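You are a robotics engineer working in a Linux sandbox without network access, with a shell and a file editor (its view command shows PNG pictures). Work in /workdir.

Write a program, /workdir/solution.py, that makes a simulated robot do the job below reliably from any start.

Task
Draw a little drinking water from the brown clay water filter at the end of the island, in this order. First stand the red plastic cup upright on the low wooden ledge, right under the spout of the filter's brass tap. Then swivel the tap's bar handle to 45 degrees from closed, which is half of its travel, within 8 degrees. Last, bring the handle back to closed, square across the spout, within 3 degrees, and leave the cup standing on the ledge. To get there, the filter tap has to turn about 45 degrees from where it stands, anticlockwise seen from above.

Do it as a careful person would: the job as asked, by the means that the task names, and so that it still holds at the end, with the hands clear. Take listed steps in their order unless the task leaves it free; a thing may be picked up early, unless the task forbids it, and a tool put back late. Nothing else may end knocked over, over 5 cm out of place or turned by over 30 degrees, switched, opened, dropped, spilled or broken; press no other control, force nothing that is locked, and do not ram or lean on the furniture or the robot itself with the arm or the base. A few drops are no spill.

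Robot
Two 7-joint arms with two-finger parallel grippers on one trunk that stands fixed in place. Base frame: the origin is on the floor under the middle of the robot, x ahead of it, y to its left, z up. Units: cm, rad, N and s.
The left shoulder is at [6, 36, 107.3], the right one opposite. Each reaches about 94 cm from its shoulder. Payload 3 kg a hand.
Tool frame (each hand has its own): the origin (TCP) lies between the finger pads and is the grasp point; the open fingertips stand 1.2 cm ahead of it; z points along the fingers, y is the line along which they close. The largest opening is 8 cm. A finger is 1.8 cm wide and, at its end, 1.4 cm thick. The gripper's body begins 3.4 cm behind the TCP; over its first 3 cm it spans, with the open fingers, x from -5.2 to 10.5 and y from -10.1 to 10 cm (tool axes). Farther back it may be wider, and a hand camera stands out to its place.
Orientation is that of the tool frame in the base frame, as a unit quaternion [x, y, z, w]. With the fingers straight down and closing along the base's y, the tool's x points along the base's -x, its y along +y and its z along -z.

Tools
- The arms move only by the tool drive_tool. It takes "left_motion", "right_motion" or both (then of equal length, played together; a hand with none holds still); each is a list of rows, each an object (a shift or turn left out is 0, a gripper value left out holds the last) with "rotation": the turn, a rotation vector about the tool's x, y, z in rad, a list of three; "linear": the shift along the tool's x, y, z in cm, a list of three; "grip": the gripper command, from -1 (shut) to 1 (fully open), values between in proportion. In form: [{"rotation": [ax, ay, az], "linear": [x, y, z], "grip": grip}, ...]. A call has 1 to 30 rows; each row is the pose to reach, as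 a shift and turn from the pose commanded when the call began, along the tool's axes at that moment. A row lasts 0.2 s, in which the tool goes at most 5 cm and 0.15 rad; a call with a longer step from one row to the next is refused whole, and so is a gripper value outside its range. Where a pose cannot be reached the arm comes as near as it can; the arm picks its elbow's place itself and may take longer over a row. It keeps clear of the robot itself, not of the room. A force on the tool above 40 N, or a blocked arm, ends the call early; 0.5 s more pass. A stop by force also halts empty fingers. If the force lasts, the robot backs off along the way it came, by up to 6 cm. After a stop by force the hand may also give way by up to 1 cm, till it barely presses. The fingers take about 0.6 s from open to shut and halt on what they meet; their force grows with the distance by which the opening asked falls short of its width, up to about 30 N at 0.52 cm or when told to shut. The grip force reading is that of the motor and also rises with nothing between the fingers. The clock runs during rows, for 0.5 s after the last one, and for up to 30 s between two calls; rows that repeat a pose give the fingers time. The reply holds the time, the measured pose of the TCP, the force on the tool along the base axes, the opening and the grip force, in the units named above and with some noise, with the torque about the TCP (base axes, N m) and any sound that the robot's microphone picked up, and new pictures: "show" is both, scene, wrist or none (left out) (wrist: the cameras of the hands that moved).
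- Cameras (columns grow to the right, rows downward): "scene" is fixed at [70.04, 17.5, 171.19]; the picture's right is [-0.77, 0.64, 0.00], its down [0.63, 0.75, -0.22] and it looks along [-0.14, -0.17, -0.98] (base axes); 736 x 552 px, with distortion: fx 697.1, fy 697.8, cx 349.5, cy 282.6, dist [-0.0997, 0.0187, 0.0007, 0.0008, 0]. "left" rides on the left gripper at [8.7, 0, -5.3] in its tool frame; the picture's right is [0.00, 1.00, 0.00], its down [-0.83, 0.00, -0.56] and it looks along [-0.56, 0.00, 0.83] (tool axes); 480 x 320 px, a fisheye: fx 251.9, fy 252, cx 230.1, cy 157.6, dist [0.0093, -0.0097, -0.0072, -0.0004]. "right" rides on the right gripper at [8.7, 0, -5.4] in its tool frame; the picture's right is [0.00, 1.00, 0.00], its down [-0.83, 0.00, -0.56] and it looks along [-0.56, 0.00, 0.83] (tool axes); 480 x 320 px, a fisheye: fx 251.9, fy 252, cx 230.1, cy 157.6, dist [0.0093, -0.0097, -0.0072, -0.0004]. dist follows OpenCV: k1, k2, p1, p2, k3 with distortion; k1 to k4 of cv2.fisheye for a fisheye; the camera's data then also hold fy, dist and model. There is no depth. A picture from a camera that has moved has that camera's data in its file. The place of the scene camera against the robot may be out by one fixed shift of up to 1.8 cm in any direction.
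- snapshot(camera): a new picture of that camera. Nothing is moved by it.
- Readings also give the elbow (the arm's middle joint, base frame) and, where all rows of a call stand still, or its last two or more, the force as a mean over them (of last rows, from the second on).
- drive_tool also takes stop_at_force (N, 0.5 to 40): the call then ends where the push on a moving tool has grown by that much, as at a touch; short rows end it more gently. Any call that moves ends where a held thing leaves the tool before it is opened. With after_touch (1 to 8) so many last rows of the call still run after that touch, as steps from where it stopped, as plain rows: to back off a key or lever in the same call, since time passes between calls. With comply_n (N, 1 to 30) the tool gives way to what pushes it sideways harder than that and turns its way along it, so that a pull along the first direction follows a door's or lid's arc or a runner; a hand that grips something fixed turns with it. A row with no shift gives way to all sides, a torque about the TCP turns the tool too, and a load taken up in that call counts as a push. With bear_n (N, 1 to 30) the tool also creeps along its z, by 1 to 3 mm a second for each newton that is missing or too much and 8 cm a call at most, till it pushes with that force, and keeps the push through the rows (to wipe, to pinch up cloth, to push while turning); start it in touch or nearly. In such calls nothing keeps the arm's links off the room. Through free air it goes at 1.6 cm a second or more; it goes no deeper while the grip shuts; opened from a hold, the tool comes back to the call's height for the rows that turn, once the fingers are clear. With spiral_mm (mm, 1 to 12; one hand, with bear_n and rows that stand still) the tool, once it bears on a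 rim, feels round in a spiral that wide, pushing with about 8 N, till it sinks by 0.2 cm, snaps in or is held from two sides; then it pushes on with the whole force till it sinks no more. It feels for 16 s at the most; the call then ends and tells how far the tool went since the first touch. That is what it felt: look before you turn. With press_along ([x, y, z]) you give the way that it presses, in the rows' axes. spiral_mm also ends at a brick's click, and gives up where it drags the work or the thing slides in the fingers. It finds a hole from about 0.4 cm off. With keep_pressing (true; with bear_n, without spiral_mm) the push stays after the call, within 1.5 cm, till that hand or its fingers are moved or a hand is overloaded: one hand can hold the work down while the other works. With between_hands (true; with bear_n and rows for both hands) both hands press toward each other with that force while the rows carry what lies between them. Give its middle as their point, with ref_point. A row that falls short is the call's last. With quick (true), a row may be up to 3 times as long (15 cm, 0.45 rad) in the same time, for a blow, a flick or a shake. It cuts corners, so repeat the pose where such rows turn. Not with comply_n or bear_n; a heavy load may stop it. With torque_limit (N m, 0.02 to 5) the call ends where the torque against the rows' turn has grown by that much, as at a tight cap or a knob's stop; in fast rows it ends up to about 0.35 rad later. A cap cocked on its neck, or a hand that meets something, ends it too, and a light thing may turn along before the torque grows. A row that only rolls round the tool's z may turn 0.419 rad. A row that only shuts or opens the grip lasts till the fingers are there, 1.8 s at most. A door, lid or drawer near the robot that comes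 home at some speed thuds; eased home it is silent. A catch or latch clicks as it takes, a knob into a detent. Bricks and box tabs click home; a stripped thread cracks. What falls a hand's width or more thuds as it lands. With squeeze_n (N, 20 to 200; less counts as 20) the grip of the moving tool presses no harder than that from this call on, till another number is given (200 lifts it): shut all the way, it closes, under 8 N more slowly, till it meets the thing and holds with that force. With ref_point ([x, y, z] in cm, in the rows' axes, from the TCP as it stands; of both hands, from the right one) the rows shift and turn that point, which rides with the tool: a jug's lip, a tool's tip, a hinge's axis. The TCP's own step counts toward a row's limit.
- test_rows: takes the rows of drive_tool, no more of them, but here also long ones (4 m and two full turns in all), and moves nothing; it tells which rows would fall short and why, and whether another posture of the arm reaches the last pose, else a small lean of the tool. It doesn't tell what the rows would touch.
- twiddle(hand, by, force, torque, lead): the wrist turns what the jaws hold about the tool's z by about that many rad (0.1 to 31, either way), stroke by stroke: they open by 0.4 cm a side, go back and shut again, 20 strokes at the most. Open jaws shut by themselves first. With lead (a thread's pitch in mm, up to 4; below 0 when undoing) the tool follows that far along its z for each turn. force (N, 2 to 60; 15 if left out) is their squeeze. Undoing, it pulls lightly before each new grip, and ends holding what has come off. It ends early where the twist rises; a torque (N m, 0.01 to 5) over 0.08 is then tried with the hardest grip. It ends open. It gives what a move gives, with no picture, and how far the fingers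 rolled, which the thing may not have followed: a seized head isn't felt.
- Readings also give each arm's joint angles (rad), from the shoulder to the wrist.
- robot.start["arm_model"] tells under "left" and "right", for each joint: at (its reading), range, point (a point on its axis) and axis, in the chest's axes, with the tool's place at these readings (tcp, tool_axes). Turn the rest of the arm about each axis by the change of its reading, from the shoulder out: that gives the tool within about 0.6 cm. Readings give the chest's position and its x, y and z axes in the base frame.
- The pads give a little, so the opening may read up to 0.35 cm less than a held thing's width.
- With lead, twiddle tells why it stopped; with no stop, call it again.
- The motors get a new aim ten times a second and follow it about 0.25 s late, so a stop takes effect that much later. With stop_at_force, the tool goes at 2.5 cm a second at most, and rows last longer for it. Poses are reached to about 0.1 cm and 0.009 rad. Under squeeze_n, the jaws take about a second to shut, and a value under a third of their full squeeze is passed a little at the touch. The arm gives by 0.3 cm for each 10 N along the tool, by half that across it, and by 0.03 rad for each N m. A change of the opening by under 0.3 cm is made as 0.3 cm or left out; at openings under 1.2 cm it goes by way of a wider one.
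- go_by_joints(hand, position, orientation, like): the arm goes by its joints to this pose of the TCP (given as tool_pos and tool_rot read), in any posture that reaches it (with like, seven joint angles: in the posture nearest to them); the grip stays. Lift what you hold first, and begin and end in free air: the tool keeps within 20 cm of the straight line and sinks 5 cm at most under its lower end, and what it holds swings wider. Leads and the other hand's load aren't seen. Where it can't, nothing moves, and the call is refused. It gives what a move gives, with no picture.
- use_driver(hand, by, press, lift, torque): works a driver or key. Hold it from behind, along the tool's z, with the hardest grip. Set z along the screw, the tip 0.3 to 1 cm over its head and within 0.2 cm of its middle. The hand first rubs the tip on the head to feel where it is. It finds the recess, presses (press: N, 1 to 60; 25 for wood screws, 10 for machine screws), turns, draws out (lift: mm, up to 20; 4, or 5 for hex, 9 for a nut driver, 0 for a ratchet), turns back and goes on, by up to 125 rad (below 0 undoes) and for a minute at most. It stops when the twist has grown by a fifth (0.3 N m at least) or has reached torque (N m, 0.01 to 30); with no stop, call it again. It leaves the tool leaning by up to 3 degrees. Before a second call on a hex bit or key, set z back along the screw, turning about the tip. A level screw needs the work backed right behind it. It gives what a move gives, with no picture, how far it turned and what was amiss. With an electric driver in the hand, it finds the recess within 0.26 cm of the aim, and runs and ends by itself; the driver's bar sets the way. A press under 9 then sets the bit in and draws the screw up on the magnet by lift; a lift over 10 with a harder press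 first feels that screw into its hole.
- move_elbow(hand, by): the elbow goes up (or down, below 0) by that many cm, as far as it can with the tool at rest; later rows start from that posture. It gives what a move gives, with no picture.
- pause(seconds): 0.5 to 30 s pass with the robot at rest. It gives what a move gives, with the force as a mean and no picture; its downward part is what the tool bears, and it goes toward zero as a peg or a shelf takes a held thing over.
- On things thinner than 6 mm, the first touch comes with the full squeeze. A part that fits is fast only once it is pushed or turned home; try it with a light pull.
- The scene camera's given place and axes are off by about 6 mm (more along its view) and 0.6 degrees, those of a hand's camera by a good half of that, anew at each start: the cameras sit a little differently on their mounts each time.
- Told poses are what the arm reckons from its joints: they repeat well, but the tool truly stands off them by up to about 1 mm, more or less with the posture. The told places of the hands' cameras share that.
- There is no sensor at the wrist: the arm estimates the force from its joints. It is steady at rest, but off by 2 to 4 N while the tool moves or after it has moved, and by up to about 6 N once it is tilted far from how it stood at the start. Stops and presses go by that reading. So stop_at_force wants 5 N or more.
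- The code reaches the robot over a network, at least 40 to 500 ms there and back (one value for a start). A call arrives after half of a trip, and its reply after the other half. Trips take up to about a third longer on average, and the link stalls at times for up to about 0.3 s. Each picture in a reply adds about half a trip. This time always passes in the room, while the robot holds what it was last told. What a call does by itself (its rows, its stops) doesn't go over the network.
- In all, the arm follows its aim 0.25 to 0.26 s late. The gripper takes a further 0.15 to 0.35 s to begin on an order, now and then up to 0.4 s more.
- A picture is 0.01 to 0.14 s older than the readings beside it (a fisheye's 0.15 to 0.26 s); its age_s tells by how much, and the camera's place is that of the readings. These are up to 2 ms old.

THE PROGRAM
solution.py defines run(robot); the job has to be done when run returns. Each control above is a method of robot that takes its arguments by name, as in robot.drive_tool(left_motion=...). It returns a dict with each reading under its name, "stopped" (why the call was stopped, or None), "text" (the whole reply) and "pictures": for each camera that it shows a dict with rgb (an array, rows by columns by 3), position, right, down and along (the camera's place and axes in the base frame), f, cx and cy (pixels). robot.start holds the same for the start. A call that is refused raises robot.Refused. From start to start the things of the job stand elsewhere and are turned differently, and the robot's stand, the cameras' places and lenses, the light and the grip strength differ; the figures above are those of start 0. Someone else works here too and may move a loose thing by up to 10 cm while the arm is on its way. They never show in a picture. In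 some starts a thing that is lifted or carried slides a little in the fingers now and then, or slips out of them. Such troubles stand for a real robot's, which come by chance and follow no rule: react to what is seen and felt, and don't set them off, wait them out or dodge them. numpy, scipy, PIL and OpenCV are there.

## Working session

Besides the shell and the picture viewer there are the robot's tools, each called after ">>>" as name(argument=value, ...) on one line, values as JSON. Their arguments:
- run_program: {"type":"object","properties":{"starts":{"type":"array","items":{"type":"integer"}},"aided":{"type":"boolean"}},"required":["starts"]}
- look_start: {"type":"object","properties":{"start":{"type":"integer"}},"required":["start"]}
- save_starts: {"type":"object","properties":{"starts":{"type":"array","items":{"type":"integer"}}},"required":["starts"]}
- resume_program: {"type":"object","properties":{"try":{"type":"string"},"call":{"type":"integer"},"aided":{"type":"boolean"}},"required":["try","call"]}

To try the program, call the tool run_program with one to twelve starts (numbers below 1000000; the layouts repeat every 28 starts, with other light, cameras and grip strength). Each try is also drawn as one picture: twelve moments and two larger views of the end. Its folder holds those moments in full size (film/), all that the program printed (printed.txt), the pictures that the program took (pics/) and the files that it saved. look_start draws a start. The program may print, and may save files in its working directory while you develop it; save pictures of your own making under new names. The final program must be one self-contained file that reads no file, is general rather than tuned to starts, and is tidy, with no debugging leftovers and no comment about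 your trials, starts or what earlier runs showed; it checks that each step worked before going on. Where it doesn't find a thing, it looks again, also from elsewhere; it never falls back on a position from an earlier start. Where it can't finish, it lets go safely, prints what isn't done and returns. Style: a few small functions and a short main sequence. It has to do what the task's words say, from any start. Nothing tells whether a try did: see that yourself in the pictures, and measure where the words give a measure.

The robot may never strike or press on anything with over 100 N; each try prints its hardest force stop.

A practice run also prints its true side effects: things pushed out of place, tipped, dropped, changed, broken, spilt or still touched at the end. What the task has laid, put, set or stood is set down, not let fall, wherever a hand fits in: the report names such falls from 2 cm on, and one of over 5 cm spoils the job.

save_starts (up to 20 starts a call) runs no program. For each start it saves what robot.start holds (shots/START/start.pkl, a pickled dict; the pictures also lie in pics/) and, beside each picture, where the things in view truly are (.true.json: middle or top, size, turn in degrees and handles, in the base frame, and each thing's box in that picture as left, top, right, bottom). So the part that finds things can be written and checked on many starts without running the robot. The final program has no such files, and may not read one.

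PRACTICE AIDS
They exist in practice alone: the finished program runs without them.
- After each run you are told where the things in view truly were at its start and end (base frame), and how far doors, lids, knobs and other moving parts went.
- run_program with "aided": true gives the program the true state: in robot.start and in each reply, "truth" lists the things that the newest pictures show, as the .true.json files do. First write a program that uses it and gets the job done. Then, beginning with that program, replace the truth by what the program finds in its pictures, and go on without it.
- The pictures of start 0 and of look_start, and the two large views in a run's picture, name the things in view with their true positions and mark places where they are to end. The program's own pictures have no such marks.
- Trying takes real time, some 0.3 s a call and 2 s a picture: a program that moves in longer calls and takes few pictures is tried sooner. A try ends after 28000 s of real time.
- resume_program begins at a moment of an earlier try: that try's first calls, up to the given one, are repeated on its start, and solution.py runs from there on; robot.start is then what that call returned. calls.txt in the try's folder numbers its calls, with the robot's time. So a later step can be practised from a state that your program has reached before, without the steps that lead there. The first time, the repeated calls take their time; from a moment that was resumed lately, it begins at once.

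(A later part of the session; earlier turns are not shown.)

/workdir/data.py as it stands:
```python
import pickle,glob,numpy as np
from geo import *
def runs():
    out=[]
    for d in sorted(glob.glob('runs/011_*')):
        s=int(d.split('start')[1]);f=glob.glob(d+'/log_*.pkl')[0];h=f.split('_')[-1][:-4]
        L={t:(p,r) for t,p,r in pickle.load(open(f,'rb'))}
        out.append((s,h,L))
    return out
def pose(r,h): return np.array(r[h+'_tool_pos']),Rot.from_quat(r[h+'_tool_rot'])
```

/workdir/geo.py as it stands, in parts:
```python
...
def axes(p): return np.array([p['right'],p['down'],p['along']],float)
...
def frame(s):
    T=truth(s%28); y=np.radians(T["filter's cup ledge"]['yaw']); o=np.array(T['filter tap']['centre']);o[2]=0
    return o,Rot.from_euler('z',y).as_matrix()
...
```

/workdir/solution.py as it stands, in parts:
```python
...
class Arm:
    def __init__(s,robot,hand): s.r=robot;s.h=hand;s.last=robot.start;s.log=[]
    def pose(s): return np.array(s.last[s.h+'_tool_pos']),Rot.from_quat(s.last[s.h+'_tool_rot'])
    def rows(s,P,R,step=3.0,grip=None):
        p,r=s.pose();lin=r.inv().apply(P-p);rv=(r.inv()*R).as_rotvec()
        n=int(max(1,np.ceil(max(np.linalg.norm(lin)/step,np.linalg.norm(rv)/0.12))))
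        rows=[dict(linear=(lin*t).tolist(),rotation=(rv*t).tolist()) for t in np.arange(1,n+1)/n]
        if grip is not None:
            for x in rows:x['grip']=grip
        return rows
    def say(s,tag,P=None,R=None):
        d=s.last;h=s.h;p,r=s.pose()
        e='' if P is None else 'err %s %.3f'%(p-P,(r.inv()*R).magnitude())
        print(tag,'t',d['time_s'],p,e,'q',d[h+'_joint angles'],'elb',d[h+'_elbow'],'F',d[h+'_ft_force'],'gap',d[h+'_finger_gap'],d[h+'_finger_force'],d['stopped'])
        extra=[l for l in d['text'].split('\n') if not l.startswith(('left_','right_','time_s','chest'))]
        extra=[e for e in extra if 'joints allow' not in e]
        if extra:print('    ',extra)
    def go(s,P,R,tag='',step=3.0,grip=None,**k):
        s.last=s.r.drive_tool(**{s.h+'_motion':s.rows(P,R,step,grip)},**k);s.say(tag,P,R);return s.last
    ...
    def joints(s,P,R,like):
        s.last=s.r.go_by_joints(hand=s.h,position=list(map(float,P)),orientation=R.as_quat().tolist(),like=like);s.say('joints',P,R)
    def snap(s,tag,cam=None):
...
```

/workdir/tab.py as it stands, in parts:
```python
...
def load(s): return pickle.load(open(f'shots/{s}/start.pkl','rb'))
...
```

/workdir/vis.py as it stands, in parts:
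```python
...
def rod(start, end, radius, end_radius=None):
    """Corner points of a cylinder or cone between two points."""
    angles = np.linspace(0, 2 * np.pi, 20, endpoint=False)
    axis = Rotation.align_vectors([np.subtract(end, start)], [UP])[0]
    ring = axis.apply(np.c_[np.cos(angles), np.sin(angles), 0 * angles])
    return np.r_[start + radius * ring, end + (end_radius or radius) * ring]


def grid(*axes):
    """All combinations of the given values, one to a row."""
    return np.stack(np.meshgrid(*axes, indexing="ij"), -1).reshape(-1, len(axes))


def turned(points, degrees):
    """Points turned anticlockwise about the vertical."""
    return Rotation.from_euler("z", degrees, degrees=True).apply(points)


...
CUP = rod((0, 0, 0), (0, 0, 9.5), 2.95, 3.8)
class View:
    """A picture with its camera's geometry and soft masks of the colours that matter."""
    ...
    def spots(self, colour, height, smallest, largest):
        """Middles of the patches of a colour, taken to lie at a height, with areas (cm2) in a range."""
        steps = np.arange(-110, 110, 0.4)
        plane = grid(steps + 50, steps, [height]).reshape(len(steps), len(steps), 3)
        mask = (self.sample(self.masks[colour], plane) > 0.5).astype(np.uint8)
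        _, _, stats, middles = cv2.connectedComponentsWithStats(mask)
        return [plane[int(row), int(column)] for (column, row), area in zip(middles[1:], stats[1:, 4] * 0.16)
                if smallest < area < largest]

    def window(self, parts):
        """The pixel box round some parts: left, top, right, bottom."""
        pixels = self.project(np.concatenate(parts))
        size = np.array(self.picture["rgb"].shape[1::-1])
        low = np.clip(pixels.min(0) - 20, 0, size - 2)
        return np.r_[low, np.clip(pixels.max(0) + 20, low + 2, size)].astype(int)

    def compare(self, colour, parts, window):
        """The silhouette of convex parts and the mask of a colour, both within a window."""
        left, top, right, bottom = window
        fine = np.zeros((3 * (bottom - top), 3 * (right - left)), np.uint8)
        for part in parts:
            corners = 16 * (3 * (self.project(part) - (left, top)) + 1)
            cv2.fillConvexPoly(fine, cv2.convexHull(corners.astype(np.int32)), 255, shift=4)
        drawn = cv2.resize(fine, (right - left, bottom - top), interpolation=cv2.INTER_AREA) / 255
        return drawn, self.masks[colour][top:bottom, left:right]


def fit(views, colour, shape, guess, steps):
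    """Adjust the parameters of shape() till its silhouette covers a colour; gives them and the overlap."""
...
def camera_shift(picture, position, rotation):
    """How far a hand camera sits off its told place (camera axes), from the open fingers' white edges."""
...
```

```bash
cd /workdir && cat > t11.py <<'E'
from data import *
import vis,time,os
from vis import View,fit,tap_parts,CUP,turned
np.set_printoptions(precision=2,suppress=True,linewidth=190)
def find_cup(view,height):
    fits=[fit([view],'red',lambda xy:[CUP+np.r_[xy,height]],spot[:2],[.1,.1]) for spot in view.spots('red',height+5,25,600)]
    return fits
for s,h,L in runs():
    d=load(s);sh,sc=vis.camera_shift(d['pictures'][h],*pose(d,h))
    o,F=frame(s);yaw=np.degrees(np.arctan2(F[1,0],F[0,0]));X=np.r_[o[:2],73.8,yaw]
    V={t:View(L[t][0],sh if t!='scene' else (0,0,0)) for t in L}
    print(s,h)
    for t,tt,z in(('scene','cupfar',91.5),('high','cupfar',91.5),('cupfar',0,91.5),('cupnear',0,91.5),('out',0,52.6),('up',0,52.6),('v1','up',52.6),('high','up',52.6)):
        c=np.array(L[tt or t][1]['T']['centre']);t0=time.time()
        print('  ',t,[((np.r_[x-c[:2],0]@F)[:2].round(2).tolist(),round(float(q),2)) for x,q in find_cup(V[t],z)],end='')
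    print()
    for t in('cupin','gripped','lifted','back','preplace','hover'):
        c=np.array(L[t][1]['T']['centre'])-[0,0,4.8];v=V[t];y=v.axes[0]
        x,q=fit([v],'red',lambda x:[CUP+x],c+[.5,.5,1],[.05]*3)
        rim=CUP-[0,0,9.5]
        x2,q2=fit([v],'red',lambda x:[Rot.from_rotvec(y*np.radians(x[3])).apply(rim)+x[:3]],np.r_[c+[.5,.5,10.5],0],[.05]*3+[1])
        if t in('cupin','back','preplace'):print('     ',t,(x-c)@F,round(q,2),(x2[:3]-c-[0,0,9.5])@F,x2[3:],round(q2,2),L[t][1]['T']['tilt'],end='')
    print()
E
python3 t11.py
```

```text
11 left
   scene [([0.88, 0.77], 0.92), ([34.6, 37.81], 0.72)]   high [([0.07, 0.08], 0.91)]   cupfar [([-0.2, -0.03], 0.96), ([25.64, 40.01], 0.4)]   cupnear [([-0.11, 0.01], 0.96), ([29.65, 40.97], 0.55)]   out [([-0.18, -0.07], 0.96)]   up [([-0.11, -0.09], 0.97)]   v1 []   high [([39.7, 34.43], 0.22)]
      cupin [-0.04 -0.02  0.14] 0.94 [-0.08 -0.05 -0.36] [13.81] 0.93 0      back [ 0.05 -0.08  0.1 ] 0.92 [ 0.01 -0.13 -0.38] [13.22] 0.92 0      preplace [ 0.11 -0.01  0.15] 0.92 [ 0.13 -0.07 -0.36] [13.48] 0.92 0
18 left
   scene [([1.33, 1.49], 0.92), ([38.61, 41.76], 0.59)]   high [([-0.2, -0.11], 0.96)]   cupfar [([0.25, -0.32], 0.96), ([25.97, 40.19], 0.41)]   cupnear [([0.06, -0.24], 0.96), ([34.21, 37.08], 0.59)]   out [([-0.11, -0.18], 0.96)]   up [([0.04, -0.27], 0.96)]   v1 []   high [([36.33, 33.01], 0.22)]
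      cupin [-0.04 -0.16  0.16] 0.97 [-0.04 -0.16  0.16] [0.06] 0.97 0      back [-0.21 -0.32  0.22] 0.92 [-0.19 -0.32  0.19] [0.27] 0.92 1      preplace [ 0.1  -0.22  0.05] 0.95 [ 0.09 -0.22 -0.  ] [1.31] 0.95 1
21 left
   scene [([0.42, -0.77], 0.95)]   high [([0.28, -0.1], 0.92)]   cupfar [([0.39, -0.07], 0.93), ([27.11, 40.82], 0.39)]   cupnear [([-0.04, -0.1], 0.93), ([30.02, 39.58], 0.51)]   out [([0.19, -0.02], 0.97)]   up [([0.17, -0.19], 0.97)]   v1 []   high [([38.48, 33.85], 0.23)]
      cupin [-0.01  0.05  0.2 ] 0.88 [-0.16  0.   -0.37] [16.19] 0.92 0      back [-0.02  0.05  0.17] 0.89 [-0.17 -0.   -0.42] [16.07] 0.92 0      preplace [0.03 0.07 0.13] 0.87 [ 0.04 -0.05 -0.54] [17.24] 0.91 0
29 right
   scene [([0.37, -0.64], 0.97)]   high [([0.11, 0.33], 0.91)]   cupfar [([-0.08, 0.21], 0.96), ([26.67, 41.01], 0.39)]   cupnear [([-0.17, 0.11], 0.96), ([36.52, 38.99], 0.53)]   out [([-0.07, 0.28], 0.97)]   up [([-0.1, 0.22], 0.97)]   v1 []   high [([39.27, 32.34], 0.23)]
      cupin [-0.08  0.07  0.03] 0.9 [-0.1   0.07 -0.55] [15.93] 0.93 0      back [0.04 0.03 0.02] 0.89 [ 0.03  0.01 -0.52] [15.6] 0.92 0      preplace [ 0.18  0.04 -0.09] 0.87 [ 0.26  0.04 -0.7 ] [15.81] 0.91 0
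3 right
   scene [([1.12, 0.43], 0.94)]   high [([0.11, 0.22], 0.93)]   cupfar [([-0.28, 0.04], 0.95), ([26.98, 41.61], 0.4)]   cupnear [([36.08, 38.31], 0.55), ([-0.23, 0.09], 0.96)]   out [([-0.36, 0.1], 0.95)]   up [([-0.06, 0.02], 0.94)]   v1 [([114.0, -2.31], 0.14)]   high [([36.81, 32.36], 0.22)]
      cupin [-0.17  0.17  0.04] 0.95 [-0.18  0.17 -0.02] [1.76] 0.96 0      back [-0.71 -0.05  0.29] 0.88 [-0.83 -0.02  0.12] [4.67] 0.88 0      preplace [ 0.01  0.14 -0.06] 0.94 [-0.    0.14 -0.09] [0.96] 0.94 1
31 right
   scene [([33.43, 41.17], 0.29), ([0.83, -0.03], 0.97)]   high [([0.39, 0.28], 0.95)]   cupfar [([0.05, 0.12], 0.95), ([27.99, 42.46], 0.4)]   cupnear [([36.47, 38.86], 0.55), ([0.04, 0.04], 0.96)]   out [([-0.15, 0.02], 0.96)]   up [([0.1, 0.05], 0.98)]   v1 []   high [([38.81, 34.44], 0.21)]
      cupin [-0.03 -0.06  0.07] 0.97 [-0.06 -0.05 -0.  ] [2.16] 0.97 0      back [-0.02 -0.03  0.11] 0.96 [-0.06 -0.03  0.02] [2.84] 0.97 0      preplace [ 0.11 -0.13 -0.04] 0.93 [ 0.1  -0.18 -0.4 ] [9.04] 0.92 1
4 left
   scene [([-0.15, 1.85], 0.94)]   high [([0.64, 0.14], 0.96)]   cupfar [([0.36, 0.06], 0.92), ([29.21, 42.36], 0.37)]   cupnear [([0.05, 0.02], 0.94), ([36.53, 38.69], 0.59)]   out [([-0.01, 0.09], 0.96)]   up [([0.29, 0.13], 0.97)]   v1 []   high [([39.76, 34.72], 0.21)]
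      cupin [-0.03  0.11  0.18] 0.98 [-0.03  0.11  0.16] [0.55] 0.98 0      back [-0.01  0.12  0.2 ] 0.97 [-0.03  0.12  0.16] [1.48] 0.97 0      preplace [0.04 0.08 0.2 ] 0.98 [0.04 0.09 0.16] [1.13] 0.98 0
6 right
   scene []   high [([-0.1, 0.02], 0.97)]   cupfar [([-0.06, 0.04], 0.96), ([26.9, 40.74], 0.39)]   cupnear [([-0.25, -0.03], 0.97), ([35.5, 37.99], 0.56)]   out [([-0.03, 0.05], 0.97)]   up [([-0.12, 0.04], 0.96)]   v1 []   high [([37.04, 33.42], 0.22)]
      cupin [-0.05 -0.08 -0.03] 0.98 [-0.08 -0.07 -0.11] [2.37] 0.98 0      back [ 0.03 -0.05 -0.04] 0.96 [-0.01 -0.04 -0.16] [3.67] 0.96 0      preplace [ 0.06 -0.02 -0.03] 0.94 [ 0.07 -0.01 -0.11] [2.13] 0.94 0
```

```bash
cd /workdir && cp solution.py aided_dev.py && cat > final.py <<'E'
"""Draw a little water from the clay filter: cup under the spout, tap half open, tap shut.

Things are found by fitting their known shapes to colour masks of the pictures. Places are
given in the tap's frame (cm, degrees): origin in the middle of the bar handle, x toward the
filter, y to the left, z up.
"""
import cv2
import numpy as np
from scipy.ndimage import map_coordinates
from scipy.spatial.transform import Rotation

UP = np.array([0.0, 0.0, 1.0])


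class Mishap(Exception):
    """A step did not work."""


# ---------------------------------------------------------------- shapes

def grid(*axes):
    """All combinations of the given values, one to a row."""
    return np.stack(np.meshgrid(*axes, indexing="ij"), -1).reshape(-1, len(axes))


def rod(start, end, radius, end_radius=None):
    """Corner points of a cylinder or cone between two points."""
    angles = np.linspace(0, 2 * np.pi, 20, endpoint=False)
    axis = Rotation.align_vectors([np.subtract(end, start)], [UP])[0]
    ring = axis.apply(np.c_[np.cos(angles), np.sin(angles), 0 * angles])
    return np.r_[start + radius * ring, end + (end_radius or radius) * ring]


def turned(points, degrees):
    """Points turned anticlockwise about the vertical."""
    return Rotation.from_euler("z", degrees, degrees=True).apply(points)


def to_base(points, tap):
    """From the tap's frame to the base frame; tap is its pose: x, y, z, heading."""
    return turned(points, tap[3]) + tap[:3]


def from_base(points, tap):
    return turned(points - tap[:3], -tap[3])


def attitude(heading, pitch):
    """Tool orientation with the camera above the fingers, which point to a heading and dip by a pitch."""
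    return Rotation.from_euler("ZYZ", [heading, 90 + pitch, 180], degrees=True)


BAR = grid([-0.38, 0.38], [-3, 3], [-0.8, 0.8])
SPOUT = np.array([(0, 0, -3.8), (-2.6, 0, -3.8), (-3.25, 0, -4.05), (-3.5, 0, -4.7), (-3.5, 0, -7)])
VALVE = [rod((0, 0, -2.2), (0, 0, 0), 0.5), rod((0, 0, -4.9), (0, 0, -2.1), 1.03),
         rod((0, 0, -3.8), (1.9, 0, -3.8), 0.55)] + [rod(a, b, 0.65) for a, b in zip(SPOUT, SPOUT[1:])]
POT = np.concatenate([rod((15, 0, z), (15, 0, z + 14), 9.5)[::2] for z in (0, 15)])
CUP = rod((0, 0, 0), (0, 0, 9.5), 2.95, 3.8)
FINGER = np.array([(4.85, -0.63), (4.85, 0.87), (5.35, 0.87), (5.35, -0.66), (6.6, -2.28), (6.6, -3.0)])

TAP_HEIGHT = 73.8            # of the bar handle over the floor
COUNTER, LEDGE = 17.7, -21.2
UNDER_SPOUT = np.array([SPOUT[-1, 0], 0, LEDGE])
GRASP_HEIGHT = 6.6           # over the cup's foot: keeps the gripper's body off what the cup stands on
COUNTER_HEADING, LEDGE_HEADING = -12, -22
FORK_HEADING, FORK_PITCH, FORK_GAP = -45, 10, 4.0
HALF_OPEN = 45

# Vantages in the free air before the filter: place, heading, pitch.
OVERVIEW = ((-16, 16, 46), -35, 20)
ABOVE_TAP = ((-15, 9, 14), -30, 20)
BEFORE_TAP = ((-15, 5, 1.5), LEDGE_HEADING, 0)
BESIDE_TAP = ((-9, 9, 4), FORK_HEADING, FORK_PITCH)
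BEFORE_COUNTER = ((-13, 28, 27), COUNTER_HEADING, 0)
ABOVE_COUNTER = ((-12, 28, 42), COUNTER_HEADING, 15)


def tap_parts(tap, angle=0):
    return [to_base(part, tap) for part in VALVE + [turned(BAR, angle)]]


# ---------------------------------------------------------------- seeing

def colour_masks(rgb):
    """Soft masks of brass, clay and the cup's red, by a tint that light and shade leave alone."""
    red, green, blue = np.log(cv2.GaussianBlur(rgb.astype(np.float32), (0, 0), 0.7) + 8).transpose(2, 0, 1)
    tint = 2 * green - red - blue
    tint = (tint - np.median(tint)) * (red - blue > 0.3)
    ramps = {"brass": (tint - 0.15) / 0.3, "red": (-tint - 0.45) / 0.3,
             "clay": (-tint - 0.05) / 0.12 * (tint > -0.6)}
    disc = cv2.getStructuringElement(cv2.MORPH_ELLIPSE, (5, 5))
    masks = {name: cv2.morphologyEx(ramp.clip(0, 1), cv2.MORPH_CLOSE, disc) for name, ramp in ramps.items()}
    outlines, _ = cv2.findContours(np.uint8(masks["red"] > 0.5), cv2.RETR_EXTERNAL, cv2.CHAIN_APPROX_SIMPLE)
    for outline in outlines:
        cv2.fillConvexPoly(masks["red"], cv2.convexHull(outline), 1)
    return masks


class View:
    """A picture's colour masks with the geometry of its camera."""

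    def __init__(self, picture, shift=(0, 0, 0)):
        self.picture = picture
        self.axes = np.array([picture["right"], picture["down"], picture["along"]])
        self.eye = picture["position"] + np.dot(shift, self.axes)
        self.masks = colour_masks(picture["rgb"])

    def project(self, points):
        lens, k = self.picture, self.picture["dist"]
        x, y, z = np.moveaxis((points - self.eye) @ self.axes.T, -1, 0)
        off_axis = np.hypot(x, y) + 1e-9
        angle = np.arctan2(off_axis, z)
        if lens["model"] == "fisheye":
            radius, terms = np.minimum(angle, 1.35), [k[3], k[2], k[1], k[0], 1]
        else:
            radius, terms = np.tan(np.minimum(angle, 0.8)), [k[4], k[1], k[0], 1]
        scale = radius * np.polyval(terms, radius ** 2) / off_axis
        return np.stack([lens["f"] * scale * x + lens["cx"], lens["fy"] * scale * y + lens["cy"]], -1)

    def sample(self, image, points):
        column, row = np.moveaxis(self.project(points), -1, 0)
        return map_coordinates(image, [row, column], order=1)

    def spots(self, colour, height, smallest, largest):
        """Middles of the patches of a colour, taken to lie at a height, with areas (cm2) in a range."""
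        cell = 0.4
        steps = np.arange(-110, 110, cell)
        plane = grid(steps + self.eye[0], steps + self.eye[1], [height]).reshape(len(steps), -1, 3)
        _, _, stats, middles = cv2.connectedComponentsWithStats(
            np.uint8(self.sample(self.masks[colour], plane) > 0.5))
        return [plane[int(row), int(column)] for (column, row), cells in zip(middles, stats[:, 4])
                if smallest < cells * cell ** 2 < largest]

    def window(self, parts):
        """The pixel box round some parts: left, top, right, bottom."""
        pixels = self.project(np.concatenate(parts))
        size = np.array(self.picture["rgb"].shape[1::-1])
        low = np.clip(pixels.min(0) - 20, 0, size - 2)
        return np.r_[low, np.clip(pixels.max(0) + 20, low + 2, size)].astype(int)

    def compare(self, colour, parts, window):
        """The silhouette of convex parts and the mask of a colour, both within a window."""
        left, top, right, bottom = window
        fine = np.zeros((3 * (bottom - top), 3 * (right - left)), np.uint8)
        for part in parts:
            corners = 16 * (3 * (self.project(part) - (left, top)) + 1)
            cv2.fillConvexPoly(fine, cv2.convexHull(corners.astype(np.int32)), 255, shift=4)
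        drawn = cv2.resize(fine, (right - left, bottom - top), interpolation=cv2.INTER_AREA) / 255
        return drawn, self.masks[colour][top:bottom, left:right]


def fit(views, colour, shape, guess, steps):
    """Adjust shape()'s parameters till its silhouette covers a colour; gives them and the overlap (0 to 1)."""
    def pairs(trial):
        parts = shape(trial)
        return [view.compare(colour, parts, window) for view, window in zip(views, windows)]

    def misfit(trial):
        return np.concatenate([cv2.GaussianBlur(a - b, (0, 0), blur).ravel() for a, b in pairs(trial)])

    values = np.array(guess, float)
    for blur in (8, 4, 2, 1):
        windows = [view.window(shape(values)) for view in views]
        for _ in range(5):
            slopes = np.array([misfit(values + step) - misfit(values - step) for step in np.diag(steps)]) / 2
            change = np.linalg.solve(slopes @ slopes.T + 1e-4 * np.eye(len(steps)), slopes @ misfit(values))
            values -= change.clip(-10, 10) * steps
            if abs(change).max() < 0.1:
                break
    return values, min(np.minimum(a, b).sum() / (np.maximum(a, b).sum() + 1) for a, b in pairs(values))


def camera_shift(picture, position, rotation):
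    """A score, and how far a hand camera sits off its told place, from the open fingers' white edges."""
    edges, inward = [], []
    for start, end in zip(FINGER, FINGER[1:]):
        length = np.linalg.norm(end - start)
        dy, dz = (end - start) / length
        for y, z in start + np.outer(np.arange(0.1, length - 0.05, 0.1), (dy, dz)):
            edges += [(1.0, y, z), (1.0, -y, z)]
            inward += [(0, dz, -dy), (0, -dz, -dy)]
    edges, inward = position + rotation.apply(edges), 0.08 * rotation.apply(inward)
    view, shift = View(picture), np.zeros(3)
    white = cv2.GaussianBlur(np.log(picture["rgb"].min(2) + 20.0), (0, 0), 1)
    for step, count in ((0.1, 13), (0.02, 5)):
        trials = shift + step * grid(*[np.arange(-count, count + 1)] * 3)
        points = edges - (trials @ view.axes)[:, None]
        contrast = view.sample(white, points + inward) - view.sample(white, points - inward)
        scores = np.tanh(contrast / 0.7).mean(1)
        shift = trials[scores.argmax()]
    return scores.max(), shift


def spot_tap(views):
    """The tap's rough pose, as a brass T with the clay pot behind it, or None."""
    headings, offsets = np.arange(-180, 180, 4), np.arange(-3, 3.1, 0.5)
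    skeleton = np.r_[grid([0], np.linspace(-2.7, 2.7, 6), [0]), SPOUT]
    tap, pot = (np.array([turned(points, heading) for heading in headings]) for points in (skeleton, POT))
    best, pose = 0.35, None
    for view in views:
        brass = cv2.GaussianBlur(view.masks["brass"], (0, 0), 1)
        for spot in view.spots("brass", TAP_HEIGHT - 2, 3, 70):
            places = spot + grid(offsets, offsets, [2])[:, None, None]
            scores = view.sample(brass, places + tap).mean(2) * view.sample(view.masks["clay"], places + pot).mean(2)
            i, j = np.unravel_index(scores.argmax(), scores.shape)
            if scores[i, j] > best:
                best, pose = scores[i, j], np.r_[places[i, 0, 0], headings[j]]
    return pose


def standing_cup(hand):
    """The foot of the red cup, if it is seen upright on the counter or on the ledge, else None."""
    view, best, foot = hand.look(), 0.8, None
    for level in (COUNTER, LEDGE):
        for spot in view.spots("red", hand.tap[2] + level + 5, 25, 600):
            place, overlap = fit([view], "red", lambda xy: [to_base(CUP + (*xy, level), hand.tap)],
                                 from_base(spot, hand.tap)[:2], (0.1, 0.1))
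            if overlap > best and (level == COUNTER or np.hypot(*place) < 13):
                best, foot = overlap, np.r_[place, level]
    return foot


def cup_in_hand(hand):
    """The foot of the cup that is between the fingers."""
    view = hand.look()
    guess = hand.place() - GRASP_HEIGHT * UP
    foot, overlap = fit([view], "red", lambda xyz: [to_base(CUP + xyz, hand.tap)], guess, (0.05,) * 3)
    if overlap < 0.7:
        raise Mishap("the cup is not between the fingers")
    return foot


def bar_angle(hand, guess):
    """How far the bar handle stands from closed."""
    (angle, _, _), overlap = fit([hand.look()], "brass", lambda v: tap_parts(hand.tap + (v[1], v[2], 0, 0), v[0]),
                                 (guess, 0, 0), (1.5, 0.08, 0.08))
    if overlap < 0.5:
        raise Mishap("the tap's handle cannot be made out")
    return angle


# ---------------------------------------------------------------- moving

class Hand:
    """One arm with its camera. Once tap is set, it takes places in the tap's frame."""

    def __init__(self, robot, side):
        self.robot, self.side, self.reading = robot, side, robot.start
        self.sign = 1 if side == "left" else -1
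        self.rest_joints = self.read("joint angles")
        self.shift_score, self.shift = 0, np.zeros(3)
        self.tap = None

    def read(self, name):
        return self.reading[f"{self.side}_{name}"]

    def pose(self):
        return np.array(self.read("tool_pos")), Rotation.from_quat(self.read("tool_rot"))

    def place(self):
        return from_base(self.pose()[0], self.tap)

    def holds_cup(self):
        return 5.5 < self.read("finger_gap") < 7.8

    def play(self, rows, **options):
        self.reading = self.robot.drive_tool(**{f"{self.side}_motion": rows}, **options)

    def grip(self, gap):
        self.play([{"grip": gap / 4 - 1}] * 2, squeeze_n=20)

    def look(self):
        """A picture taken at rest; the camera is set against the open fingers till that is sure."""
        self.play([{"linear": [0, 0, 0]}], show="wrist")
        picture = self.reading["pictures"][self.side]
        if self.shift_score < 0.65 and self.read("finger_gap") > 7.9:
            score, shift = camera_shift(picture, *self.pose())
            if score > self.shift_score:
                self.shift_score, self.shift = score, shift
        return View(picture, self.shift)

    def drive(self, shift, turn=np.zeros(3), step=3.0, **options):
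        """A straight move by a shift and a turn in the base's axes; tells whether it was stopped."""
        count = int(np.clip(np.ceil(max(np.linalg.norm(shift) / step, np.linalg.norm(turn) / 0.12)), 1, 30))
        shift, turn = self.pose()[1].inv().apply([shift, turn])
        self.play([{"linear": list(shift * part), "rotation": list(turn * part)}
                   for part in np.arange(1, count + 1) / count], **options)
        return bool(self.reading["stopped"])

    def nudge(self, shift, **options):
        return self.drive(turned(shift, self.tap[3]), **options)

    def move(self, place, heading, pitch=0, **options):
        """Go straight to a pose, and make sure of getting there."""
        goal, goal_rotation = to_base(place, self.tap), attitude(self.tap[3] + heading, pitch)
        position, rotation = self.pose()
        stopped = self.drive(goal - position, (goal_rotation * rotation.inv()).as_rotvec(), **options)
        position, rotation = self.pose()
        if stopped or np.linalg.norm(goal - position) > 1 or (goal_rotation * rotation.inv()).magnitude() > 0.07:
            raise Mishap(self.reading["stopped"] or "the hand fell short of a pose")

    def swing(self, position, rotation, like):
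        """Go by the joints, high above everything, into a posture near the given one."""
        self.reading = self.robot.go_by_joints(hand=self.side, position=[float(x) for x in position],
                                               orientation=rotation.as_quat().tolist(), like=list(like))

    def withdraw(self):
        """Back straight out into the free air before the filter and the counter."""
        ahead = turned(self.pose()[1].apply(UP), -self.tap[3]) * (1, 1, 0)
        depth = self.place()[0] - BEFORE_COUNTER[0][0]
        if depth > 1:
            self.nudge(-ahead * depth / max(ahead[0], 0.5), step=2)


def face_filter(hand):
    """Swing to the overview, camera up and elbow up, with the forearm in the plane of the shoulder."""
    place, heading, pitch = OVERVIEW
    position, rotation = to_base(place, hand.tap), attitude(hand.tap[3] + heading, pitch)
    x, y, _ = position - 20 * rotation.apply(UP) - (6, 36 * hand.sign, 0)
    bearing = np.arctan2(y, x)
    bend = (bearing - np.radians(hand.tap[3] + heading)) % (2 * np.pi)
    hand.swing(position, rotation, [-hand.sign * bearing, 0.3, 0, 2.1, hand.sign * (np.pi - bend), 1.3, 0])


# ---------------------------------------------------------------- the steps

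def find_filter(robot):
    """Survey from high up; gives the hand on the better side, facing the filter."""
    hands = [Hand(robot, "left"), Hand(robot, "right")]
    for hand in hands:
        hand.drive((130 - hand.pose()[0][2]) * UP)
    for x, y in ((45, 40), (32, 55), (55, 22)):
        for hand in hands:
            hand.swing((x, hand.sign * y, 135), attitude(180, 60), hand.rest_joints)
        scene = View(robot.snapshot(camera="scene")["pictures"]["scene"])
        tap = spot_tap([scene] + [hand.look() for hand in hands])
        if tap is not None:
            hand = hands[0] if to_base(OVERVIEW[0], tap)[1] > 0 else hands[1]
            hand.tap = tap
            face_filter(hand)
            hand.tap = spot_tap([hand.look()])
            if hand.tap is not None:
                return hand
    raise Mishap("the filter's tap was not found")


def measure_tap(hand):
    """Fix the tap's frame from two close views that agree."""
    views = []
    for vantage in (ABOVE_TAP, BEFORE_TAP, BESIDE_TAP, ABOVE_TAP):
        hand.move(*vantage)
        views.append(hand.look())
        tap, overlap = fit(views[-2:], "brass", tap_parts, hand.tap, (0.08, 0.08, 0.08, 1.5))
        if overlap > 0.6 and hand.shift_score > 0.4:
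            hand.tap = tap
            if len(views) > 1:
                return
    raise Mishap("the tap could not be measured")


def find_cup(hand):
    for vantage in (BEFORE_TAP, BEFORE_COUNTER, ABOVE_COUNTER, OVERVIEW):
        hand.move(*vantage)
        foot = standing_cup(hand)
        if foot is not None:
            return foot
    raise Mishap("the red cup is not seen standing on the counter or the ledge")


def is_under_spout(foot):
    return foot is not None and np.linalg.norm(foot - UNDER_SPOUT) < 1.2


def way_in(foot):
    """The vantage before the level that a cup stands on, and the heading to reach it with."""
    vantage = BEFORE_COUNTER if foot[2] > 0 else BEFORE_TAP
    return vantage, vantage[1], turned((1, 0, 0), vantage[1])


def pick_cup(hand, foot):
    """Close in on the cup, looking anew on the way, grip it from the side and bring it out; gives its place."""
    vantage, heading, ahead = way_in(foot)
    hand.move(*vantage)
    for _ in range(8):
        grasp = foot + GRASP_HEIGHT * UP
        standoff = max(8, (grasp - hand.place()) @ ahead - 5)
        hand.move(grasp - standoff * ahead, heading)
        before, foot = foot, standing_cup(hand)
        if foot is None:
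            raise Mishap("the cup went out of sight")
        if standoff == 8 and np.linalg.norm(foot - before) < 0.7:
            break
    else:
        raise Mishap("the cup does not stay put")
    grasp = foot + GRASP_HEIGHT * UP
    hand.move(grasp - 5 * ahead, heading)
    hand.move(grasp - 0.5 * ahead, heading, step=0.5, stop_at_force=10)
    if np.linalg.norm(cup_in_hand(hand) - foot) > 1.2:
        raise Mishap("the cup is not where the fingers would close")
    hand.grip(0)
    if not hand.holds_cup():
        raise Mishap("the fingers missed the cup")
    hand.nudge((3 if foot[2] > 0 else 2) * UP, step=1)
    if not hand.holds_cup():
        raise Mishap("the cup slipped out")
    hand.withdraw()
    return foot


def set_cup(hand, spot):
    """Carry the held cup over a spot, lower it till it stands, and let go."""
    vantage, heading, ahead = way_in(spot)
    hover = spot + 2 * UP
    hand.move(*vantage, step=2.5)
    for standoff in (12, 0):
        hold = hand.place() - cup_in_hand(hand)
        hand.move(hover + hold - standoff * ahead, heading, step=2 if standoff else 1)
    for _ in range(4):
        hand.nudge(spot - cup_in_hand(hand) - 0.7 * UP, step=0.2, stop_at_force=5)
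        if cup_in_hand(hand)[2] - spot[2] < 0.6:
            hand.grip(8)
            hand.withdraw()
            return
    raise Mishap("the cup does not come down on its place")


def stand_cup(hand):
    """Get the cup standing under the spout, taking it up again after a slip or a miss."""
    source = trouble = None
    for _ in range(5):
        try:
            if not hand.holds_cup():
                hand.grip(8)
                foot = find_cup(hand)
                if is_under_spout(foot):
                    return
                source = foot
                source = pick_cup(hand, foot)
            set_cup(hand, UNDER_SPOUT)
        except Mishap as mishap:
            trouble = mishap
            if not hand.holds_cup():
                hand.grip(8)
            hand.withdraw()
    if hand.holds_cup():
        set_cup(hand, source)
    raise trouble or Mishap("the cup does not stay under the spout")


def push_place(angle, side):
    """Where the hand is when its left (side 1) or right (side -1) finger touches the bar at an angle."""
    reach, setback = (3.1, 0.3) if side > 0 else (2.4, 1.2)
    return turned((0.5 * side, reach, 0.2), angle) - turned((setback, side * FORK_GAP / 2, 0), FORK_HEADING)


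def fork_bar(hand):
    """Slide the half-open fingers round the bar's near end; gives the bar's angle."""
    hand.move(*BESIDE_TAP)
    hand.grip(FORK_GAP)
    angle = bar_angle(hand, HALF_OPEN / 2)
    entry = push_place(angle, 1) + turned((-0.2, 0.65, 0), FORK_HEADING)
    hand.move(entry - turned((4, 0, 0), FORK_HEADING), FORK_HEADING, FORK_PITCH)
    hand.move(entry, FORK_HEADING, FORK_PITCH, step=0.5, stop_at_force=10)
    return angle


def open_tap(hand):
    """Push the bar round to half open in shrinking strides, measuring it after each."""
    fork_bar(hand)
    aim = 0.55 * HALF_OPEN
    hand.move(push_place(aim, 1), FORK_HEADING, FORK_PITCH, step=0.3)
    for _ in range(7):
        rest = HALF_OPEN - bar_angle(hand, aim)
        if rest < 2.5:
            break
        stride = rest - 1 if rest < 9 else 0.65 * rest
        hand.nudge(push_place(aim + stride, 1) - push_place(aim, 1), step=0.2, stop_at_force=30)
        aim += stride
    if abs(rest) > 6:
        raise Mishap(f"the handle stands at {HALF_OPEN - rest:.0f} degrees")
    hand.robot.pause(seconds=1)


def shut_tap(hand):
    """Push the forked bar back till its stop is felt, then draw back and see that it is square."""
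    for force in (7, 14, 22):
        hand.move(push_place(14, -1), FORK_HEADING, FORK_PITCH, step=0.4)
        hand.nudge(push_place(-10, -1) - push_place(14, -1), step=0.07, stop_at_force=force)
        hand.nudge(turned((-4, -1, 0), FORK_HEADING), step=1)
        hand.move(*BESIDE_TAP)
        if abs(bar_angle(hand, 0)) < 2:
            return
        fork_bar(hand)
    hand.withdraw()
    raise Mishap("the handle does not go back to closed")


def run(robot):
    undone = ["standing the cup under the spout", "opening the tap halfway", "leaving the tap shut over the cup"]
    try:
        hand = find_filter(robot)
        measure_tap(hand)
        stand_cup(hand)
        del undone[0]
        try:
            open_tap(hand)
            del undone[0]
        finally:
            shut_tap(hand)
        hand.grip(8)
        if not is_under_spout(find_cup(hand)):
            raise Mishap("the cup no longer stands under the spout")
        print("Done: the cup stands under the spout, and the tap was half open and is shut again.")
    except (Mishap, robot.Refused) as trouble:
        print(f"Not done: {', '.join(undone)} ({trouble}).")
E
cat > devtail.py <<'E'


# ---- development logging
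import sys, pickle
np.set_printoptions(precision=2, suppress=True, linewidth=200)
_LOG = open("dev.txt", "w")
def _p(*a): print(*a, file=_LOG, flush=True)
def _who():
    f = sys._getframe(2); n = []
    while f and len(n) < 3:
        if f.f_code.co_name not in ("play", "drive", "_w", "_play"): n.append(f.f_code.co_name)
        f = f.f_back
    return "<".join(n)
def _wrap(name):
    g = globals()[name]
    def _w(*a, **k):
        r = g(*a, **k); _p("   ", name, _who(), r); return r
    globals()[name] = _w
for _n in ("fit", "camera_shift", "spot_tap"): _wrap(_n)
def _state(s, who):
    pl = s.place() if s.tap is not None else s.pose()[0]
    ex = [l for l in s.reading["text"].split("\n") if not l.startswith(("left_", "right_", "time_s", "chest")) and "joints allow" not in l]
    _p(who, "t", s.reading["time_s"], pl, "q", np.array(s.read("joint angles")), "F", s.read("ft_force"), "gap", s.read("finger_gap"), s.read("finger_force"), [e[:150] for e in ex] or "")
_pl, _sw = Hand.play, Hand.swing
def _play(s, rows, **k):
    _pl(s, rows, **k)
    if "show" not in k: _state(s, _who())
def _swing(s, *a):
    _sw(s, *a); _state(s, "swing " + s.side)
Hand.play, Hand.swing = _play, _swing
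_mi = Mishap.__init__
def _init(s, *a): _p("MISHAP", a); print("MISHAP", a); _mi(s, *a)
Mishap.__init__ = _init
E
cat final.py devtail.py > solution.py && python3 -c "import solution" && rm -f dev.txt && wc -l final.py
```

```text
515 final.py
```

>>> run_program(starts=[0,1,3])

```text
start 0: the program ran to its end; ended at 96 s after 64 calls; force stops 0; side effects: none; picture: runs/012_start0/film.png
truly, at the start (base frame, cm): plastic cup middle [78.5, 12.0, 96.3], turned -45.0 degrees; filter's cup ledge top [53.4, 1.8, 52.6], turned -45.0 degrees; filter tap middle [55.9, -0.7, 73.7], turned to 0.0 degrees (shut 0.0, open 90.0); filter lid middle [66.5, -11.3, 105.5], turned -45.0 degrees; filter's top pot middle [66.5, -11.3, 95.5], turned -45.0 degrees; ice shaver pusher middle [99.1, 19.2, 113.1], turned to -0.0 degrees (shut 0.0, open 115.0); ice shaver middle [99.7, 17.0, 104.0], turned -135.0 degrees
truly, at the end (base frame, cm): plastic cup middle [53.5, 1.7, 57.4], turned -55.0 degrees; filter's cup ledge top [53.4, 1.8, 52.6], turned -45.0 degrees; filter tap middle [55.9, -0.7, 73.7], turned to 0.0 degrees (shut 0.0, open 90.0); filter's top pot middle [66.5, -11.3, 95.5], turned -45.0 degrees; filter lid middle [66.5, -11.3, 105.5], turned -45.0 degrees
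truly, parts that move: filter tap turns from 0 (shut) to 90 (open) degrees: 0 at the start, 0 to 45.8 on the way, 0 at the end; ice shaver pusher turns from 0 (shut) to 115 (open) degrees: -0 at the start, -0 to -0 on the way, -0 at the end; ice shaver disc turns from 0 (shut) to 360 (open) degrees: 0 at the start, 0 to 0 on the way, 0 at the end; ice shaver wheel turns from 0 (shut) to 360 (open) degrees: 0 at the start, 0 to 0 on the way, 0 at the end
Done: the cup stands under the spout, and the tap was half open and is shut again.

start 1: the program ran to its end; ended at 118 s after 68 calls; force stops 0; side effects: none; picture: runs/012_start1/film.png
truly, at the start (base frame, cm): plastic cup middle [49.0, -52.0, 96.3], turned -90.0 degrees; filter's cup ledge top [24.0, -41.5, 52.6], turned -90.0 degrees; filter tap middle [24.0, -45.0, 73.7], turned to 0.0 degrees (shut 0.0, open 90.0); filter lid middle [24.0, -60.0, 105.5], turned -90.0 degrees; filter's top pot middle [24.0, -60.0, 95.5], turned -90.0 degrees; ice shaver disc middle [68.0, -61.5, 109.5], turned to 0.0 degrees (shut 0.0, open 360.0); ice shaver pusher middle [68.6, -61.5, 113.1], turned to -0.0 degrees (shut 0.0, open 115.0); ice shaver middle [67.5, -63.5, 104.0], turned 180.0 degrees
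truly, at the end (base frame, cm): plastic cup middle [24.0, -41.5, 57.4], turned -104.0 degrees; filter's cup ledge top [24.0, -41.5, 52.6], turned -90.0 degrees; filter tap middle [24.0, -45.0, 73.7], turned to 0.0 degrees (shut 0.0, open 90.0); filter's top pot middle [24.0, -60.0, 95.5], turned -90.0 degrees; filter lid middle [24.0, -60.0, 105.5], turned -90.0 degrees
truly, parts that move: filter tap turns from 0 (shut) to 90 (open) degrees: 0 at the start, 0 to 43.9 on the way, 0 at the end; ice shaver disc turns from 0 (shut) to 360 (open) degrees: 0 at the start, 0 to 0 on the way, 0 at the end; ice shaver pusher turns from 0 (shut) to 115 (open) degrees: -0 at the start, -0 to -0 on the way, -0 at the end; ice shaver wheel turns from 0 (shut) to 360 (open) degrees: 0 at the start, 0 to 0 on the way, 0 at the end
Done: the cup stands under the spout, and the tap was half open and is shut again.

start 3: the program ran to its end; ended at 115 s after 66 calls; force stops 0; side effects: none; picture: runs/012_start3/film.png
truly, at the start (base frame, cm): plastic cup middle [58.7, 14.8, 96.3], turned 45.0 degrees; filter's cup ledge top [68.9, -10.3, 52.6], turned 45.0 degrees; filter tap middle [71.4, -7.8, 73.7], turned to 0.0 degrees (shut 0.0, open 90.0); ice shaver pusher middle [51.5, 35.4, 113.1], turned to -0.0 degrees (shut 0.0, open 115.0); ice shaver disc middle [52.0, 35.0, 109.5], turned to 0.0 degrees (shut 0.0, open 360.0); ice shaver middle [53.7, 36.1, 104.0], turned -45.0 degrees; ice shaver wheel middle [46.6, 49.6, 112.2], turned to 0.0 degrees (shut 0.0, open 360.0); filter lid middle [82.0, 2.8, 105.5], turned 45.0 degrees; filter's top pot middle [82.0, 2.8, 95.5], turned 45.0 degrees; plastic cup middle [67.5, 54.8, 96.3], turned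 45.0 degrees
truly, at the end (base frame, cm): plastic cup middle [69.2, -10.2, 57.4], turned 37.0 degrees; filter's cup ledge top [68.9, -10.3, 52.6], turned 45.0 degrees; filter tap middle [71.4, -7.8, 73.7], turned to 0.0 degrees (shut 0.0, open 90.0); ice shaver pusher middle [51.5, 35.4, 113.1], turned to -0.0 degrees (shut 0.0, open 115.0); ice shaver wheel middle [46.6, 49.6, 112.2], turned to 0.0 degrees (shut 0.0, open 360.0); ice shaver disc middle [52.0, 35.0, 109.5], turned to 0.0 degrees (shut 0.0, open 360.0); filter's top pot middle [82.0, 2.8, 95.5], turned 45.0 degrees; ice shaver middle [53.7, 36.1, 104.0], turned -45.0 degrees; scale pan middle [50.9, 67.9, 112.7], turned 45.0 degrees; filter lid middle [82.0, 2.8, 105.5], turned 45.0 degrees
truly, parts that move: filter tap turns from 0 (shut) to 90 (open) degrees: 0 at the start, 0 to 44.9 on the way, 0 at the end; ice shaver pusher turns from 0 (shut) to 115 (open) degrees: -0 at the start, -0 to -0 on the way, -0 at the end; ice shaver disc turns from 0 (shut) to 360 (open) degrees: 0 at the start, 0 to 0 on the way, 0 at the end; ice shaver wheel turns from 0 (shut) to 360 (open) degrees: 0 at the start, 0 to 0 on the way, 0 at the end; market scale plate slides from -3 (shut) to 22 (open) mm: -0 at the start, -0 to -0 on the way, -0 at the end
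Done: the cup stands under the spout, and the tap was half open and is shut again.
```

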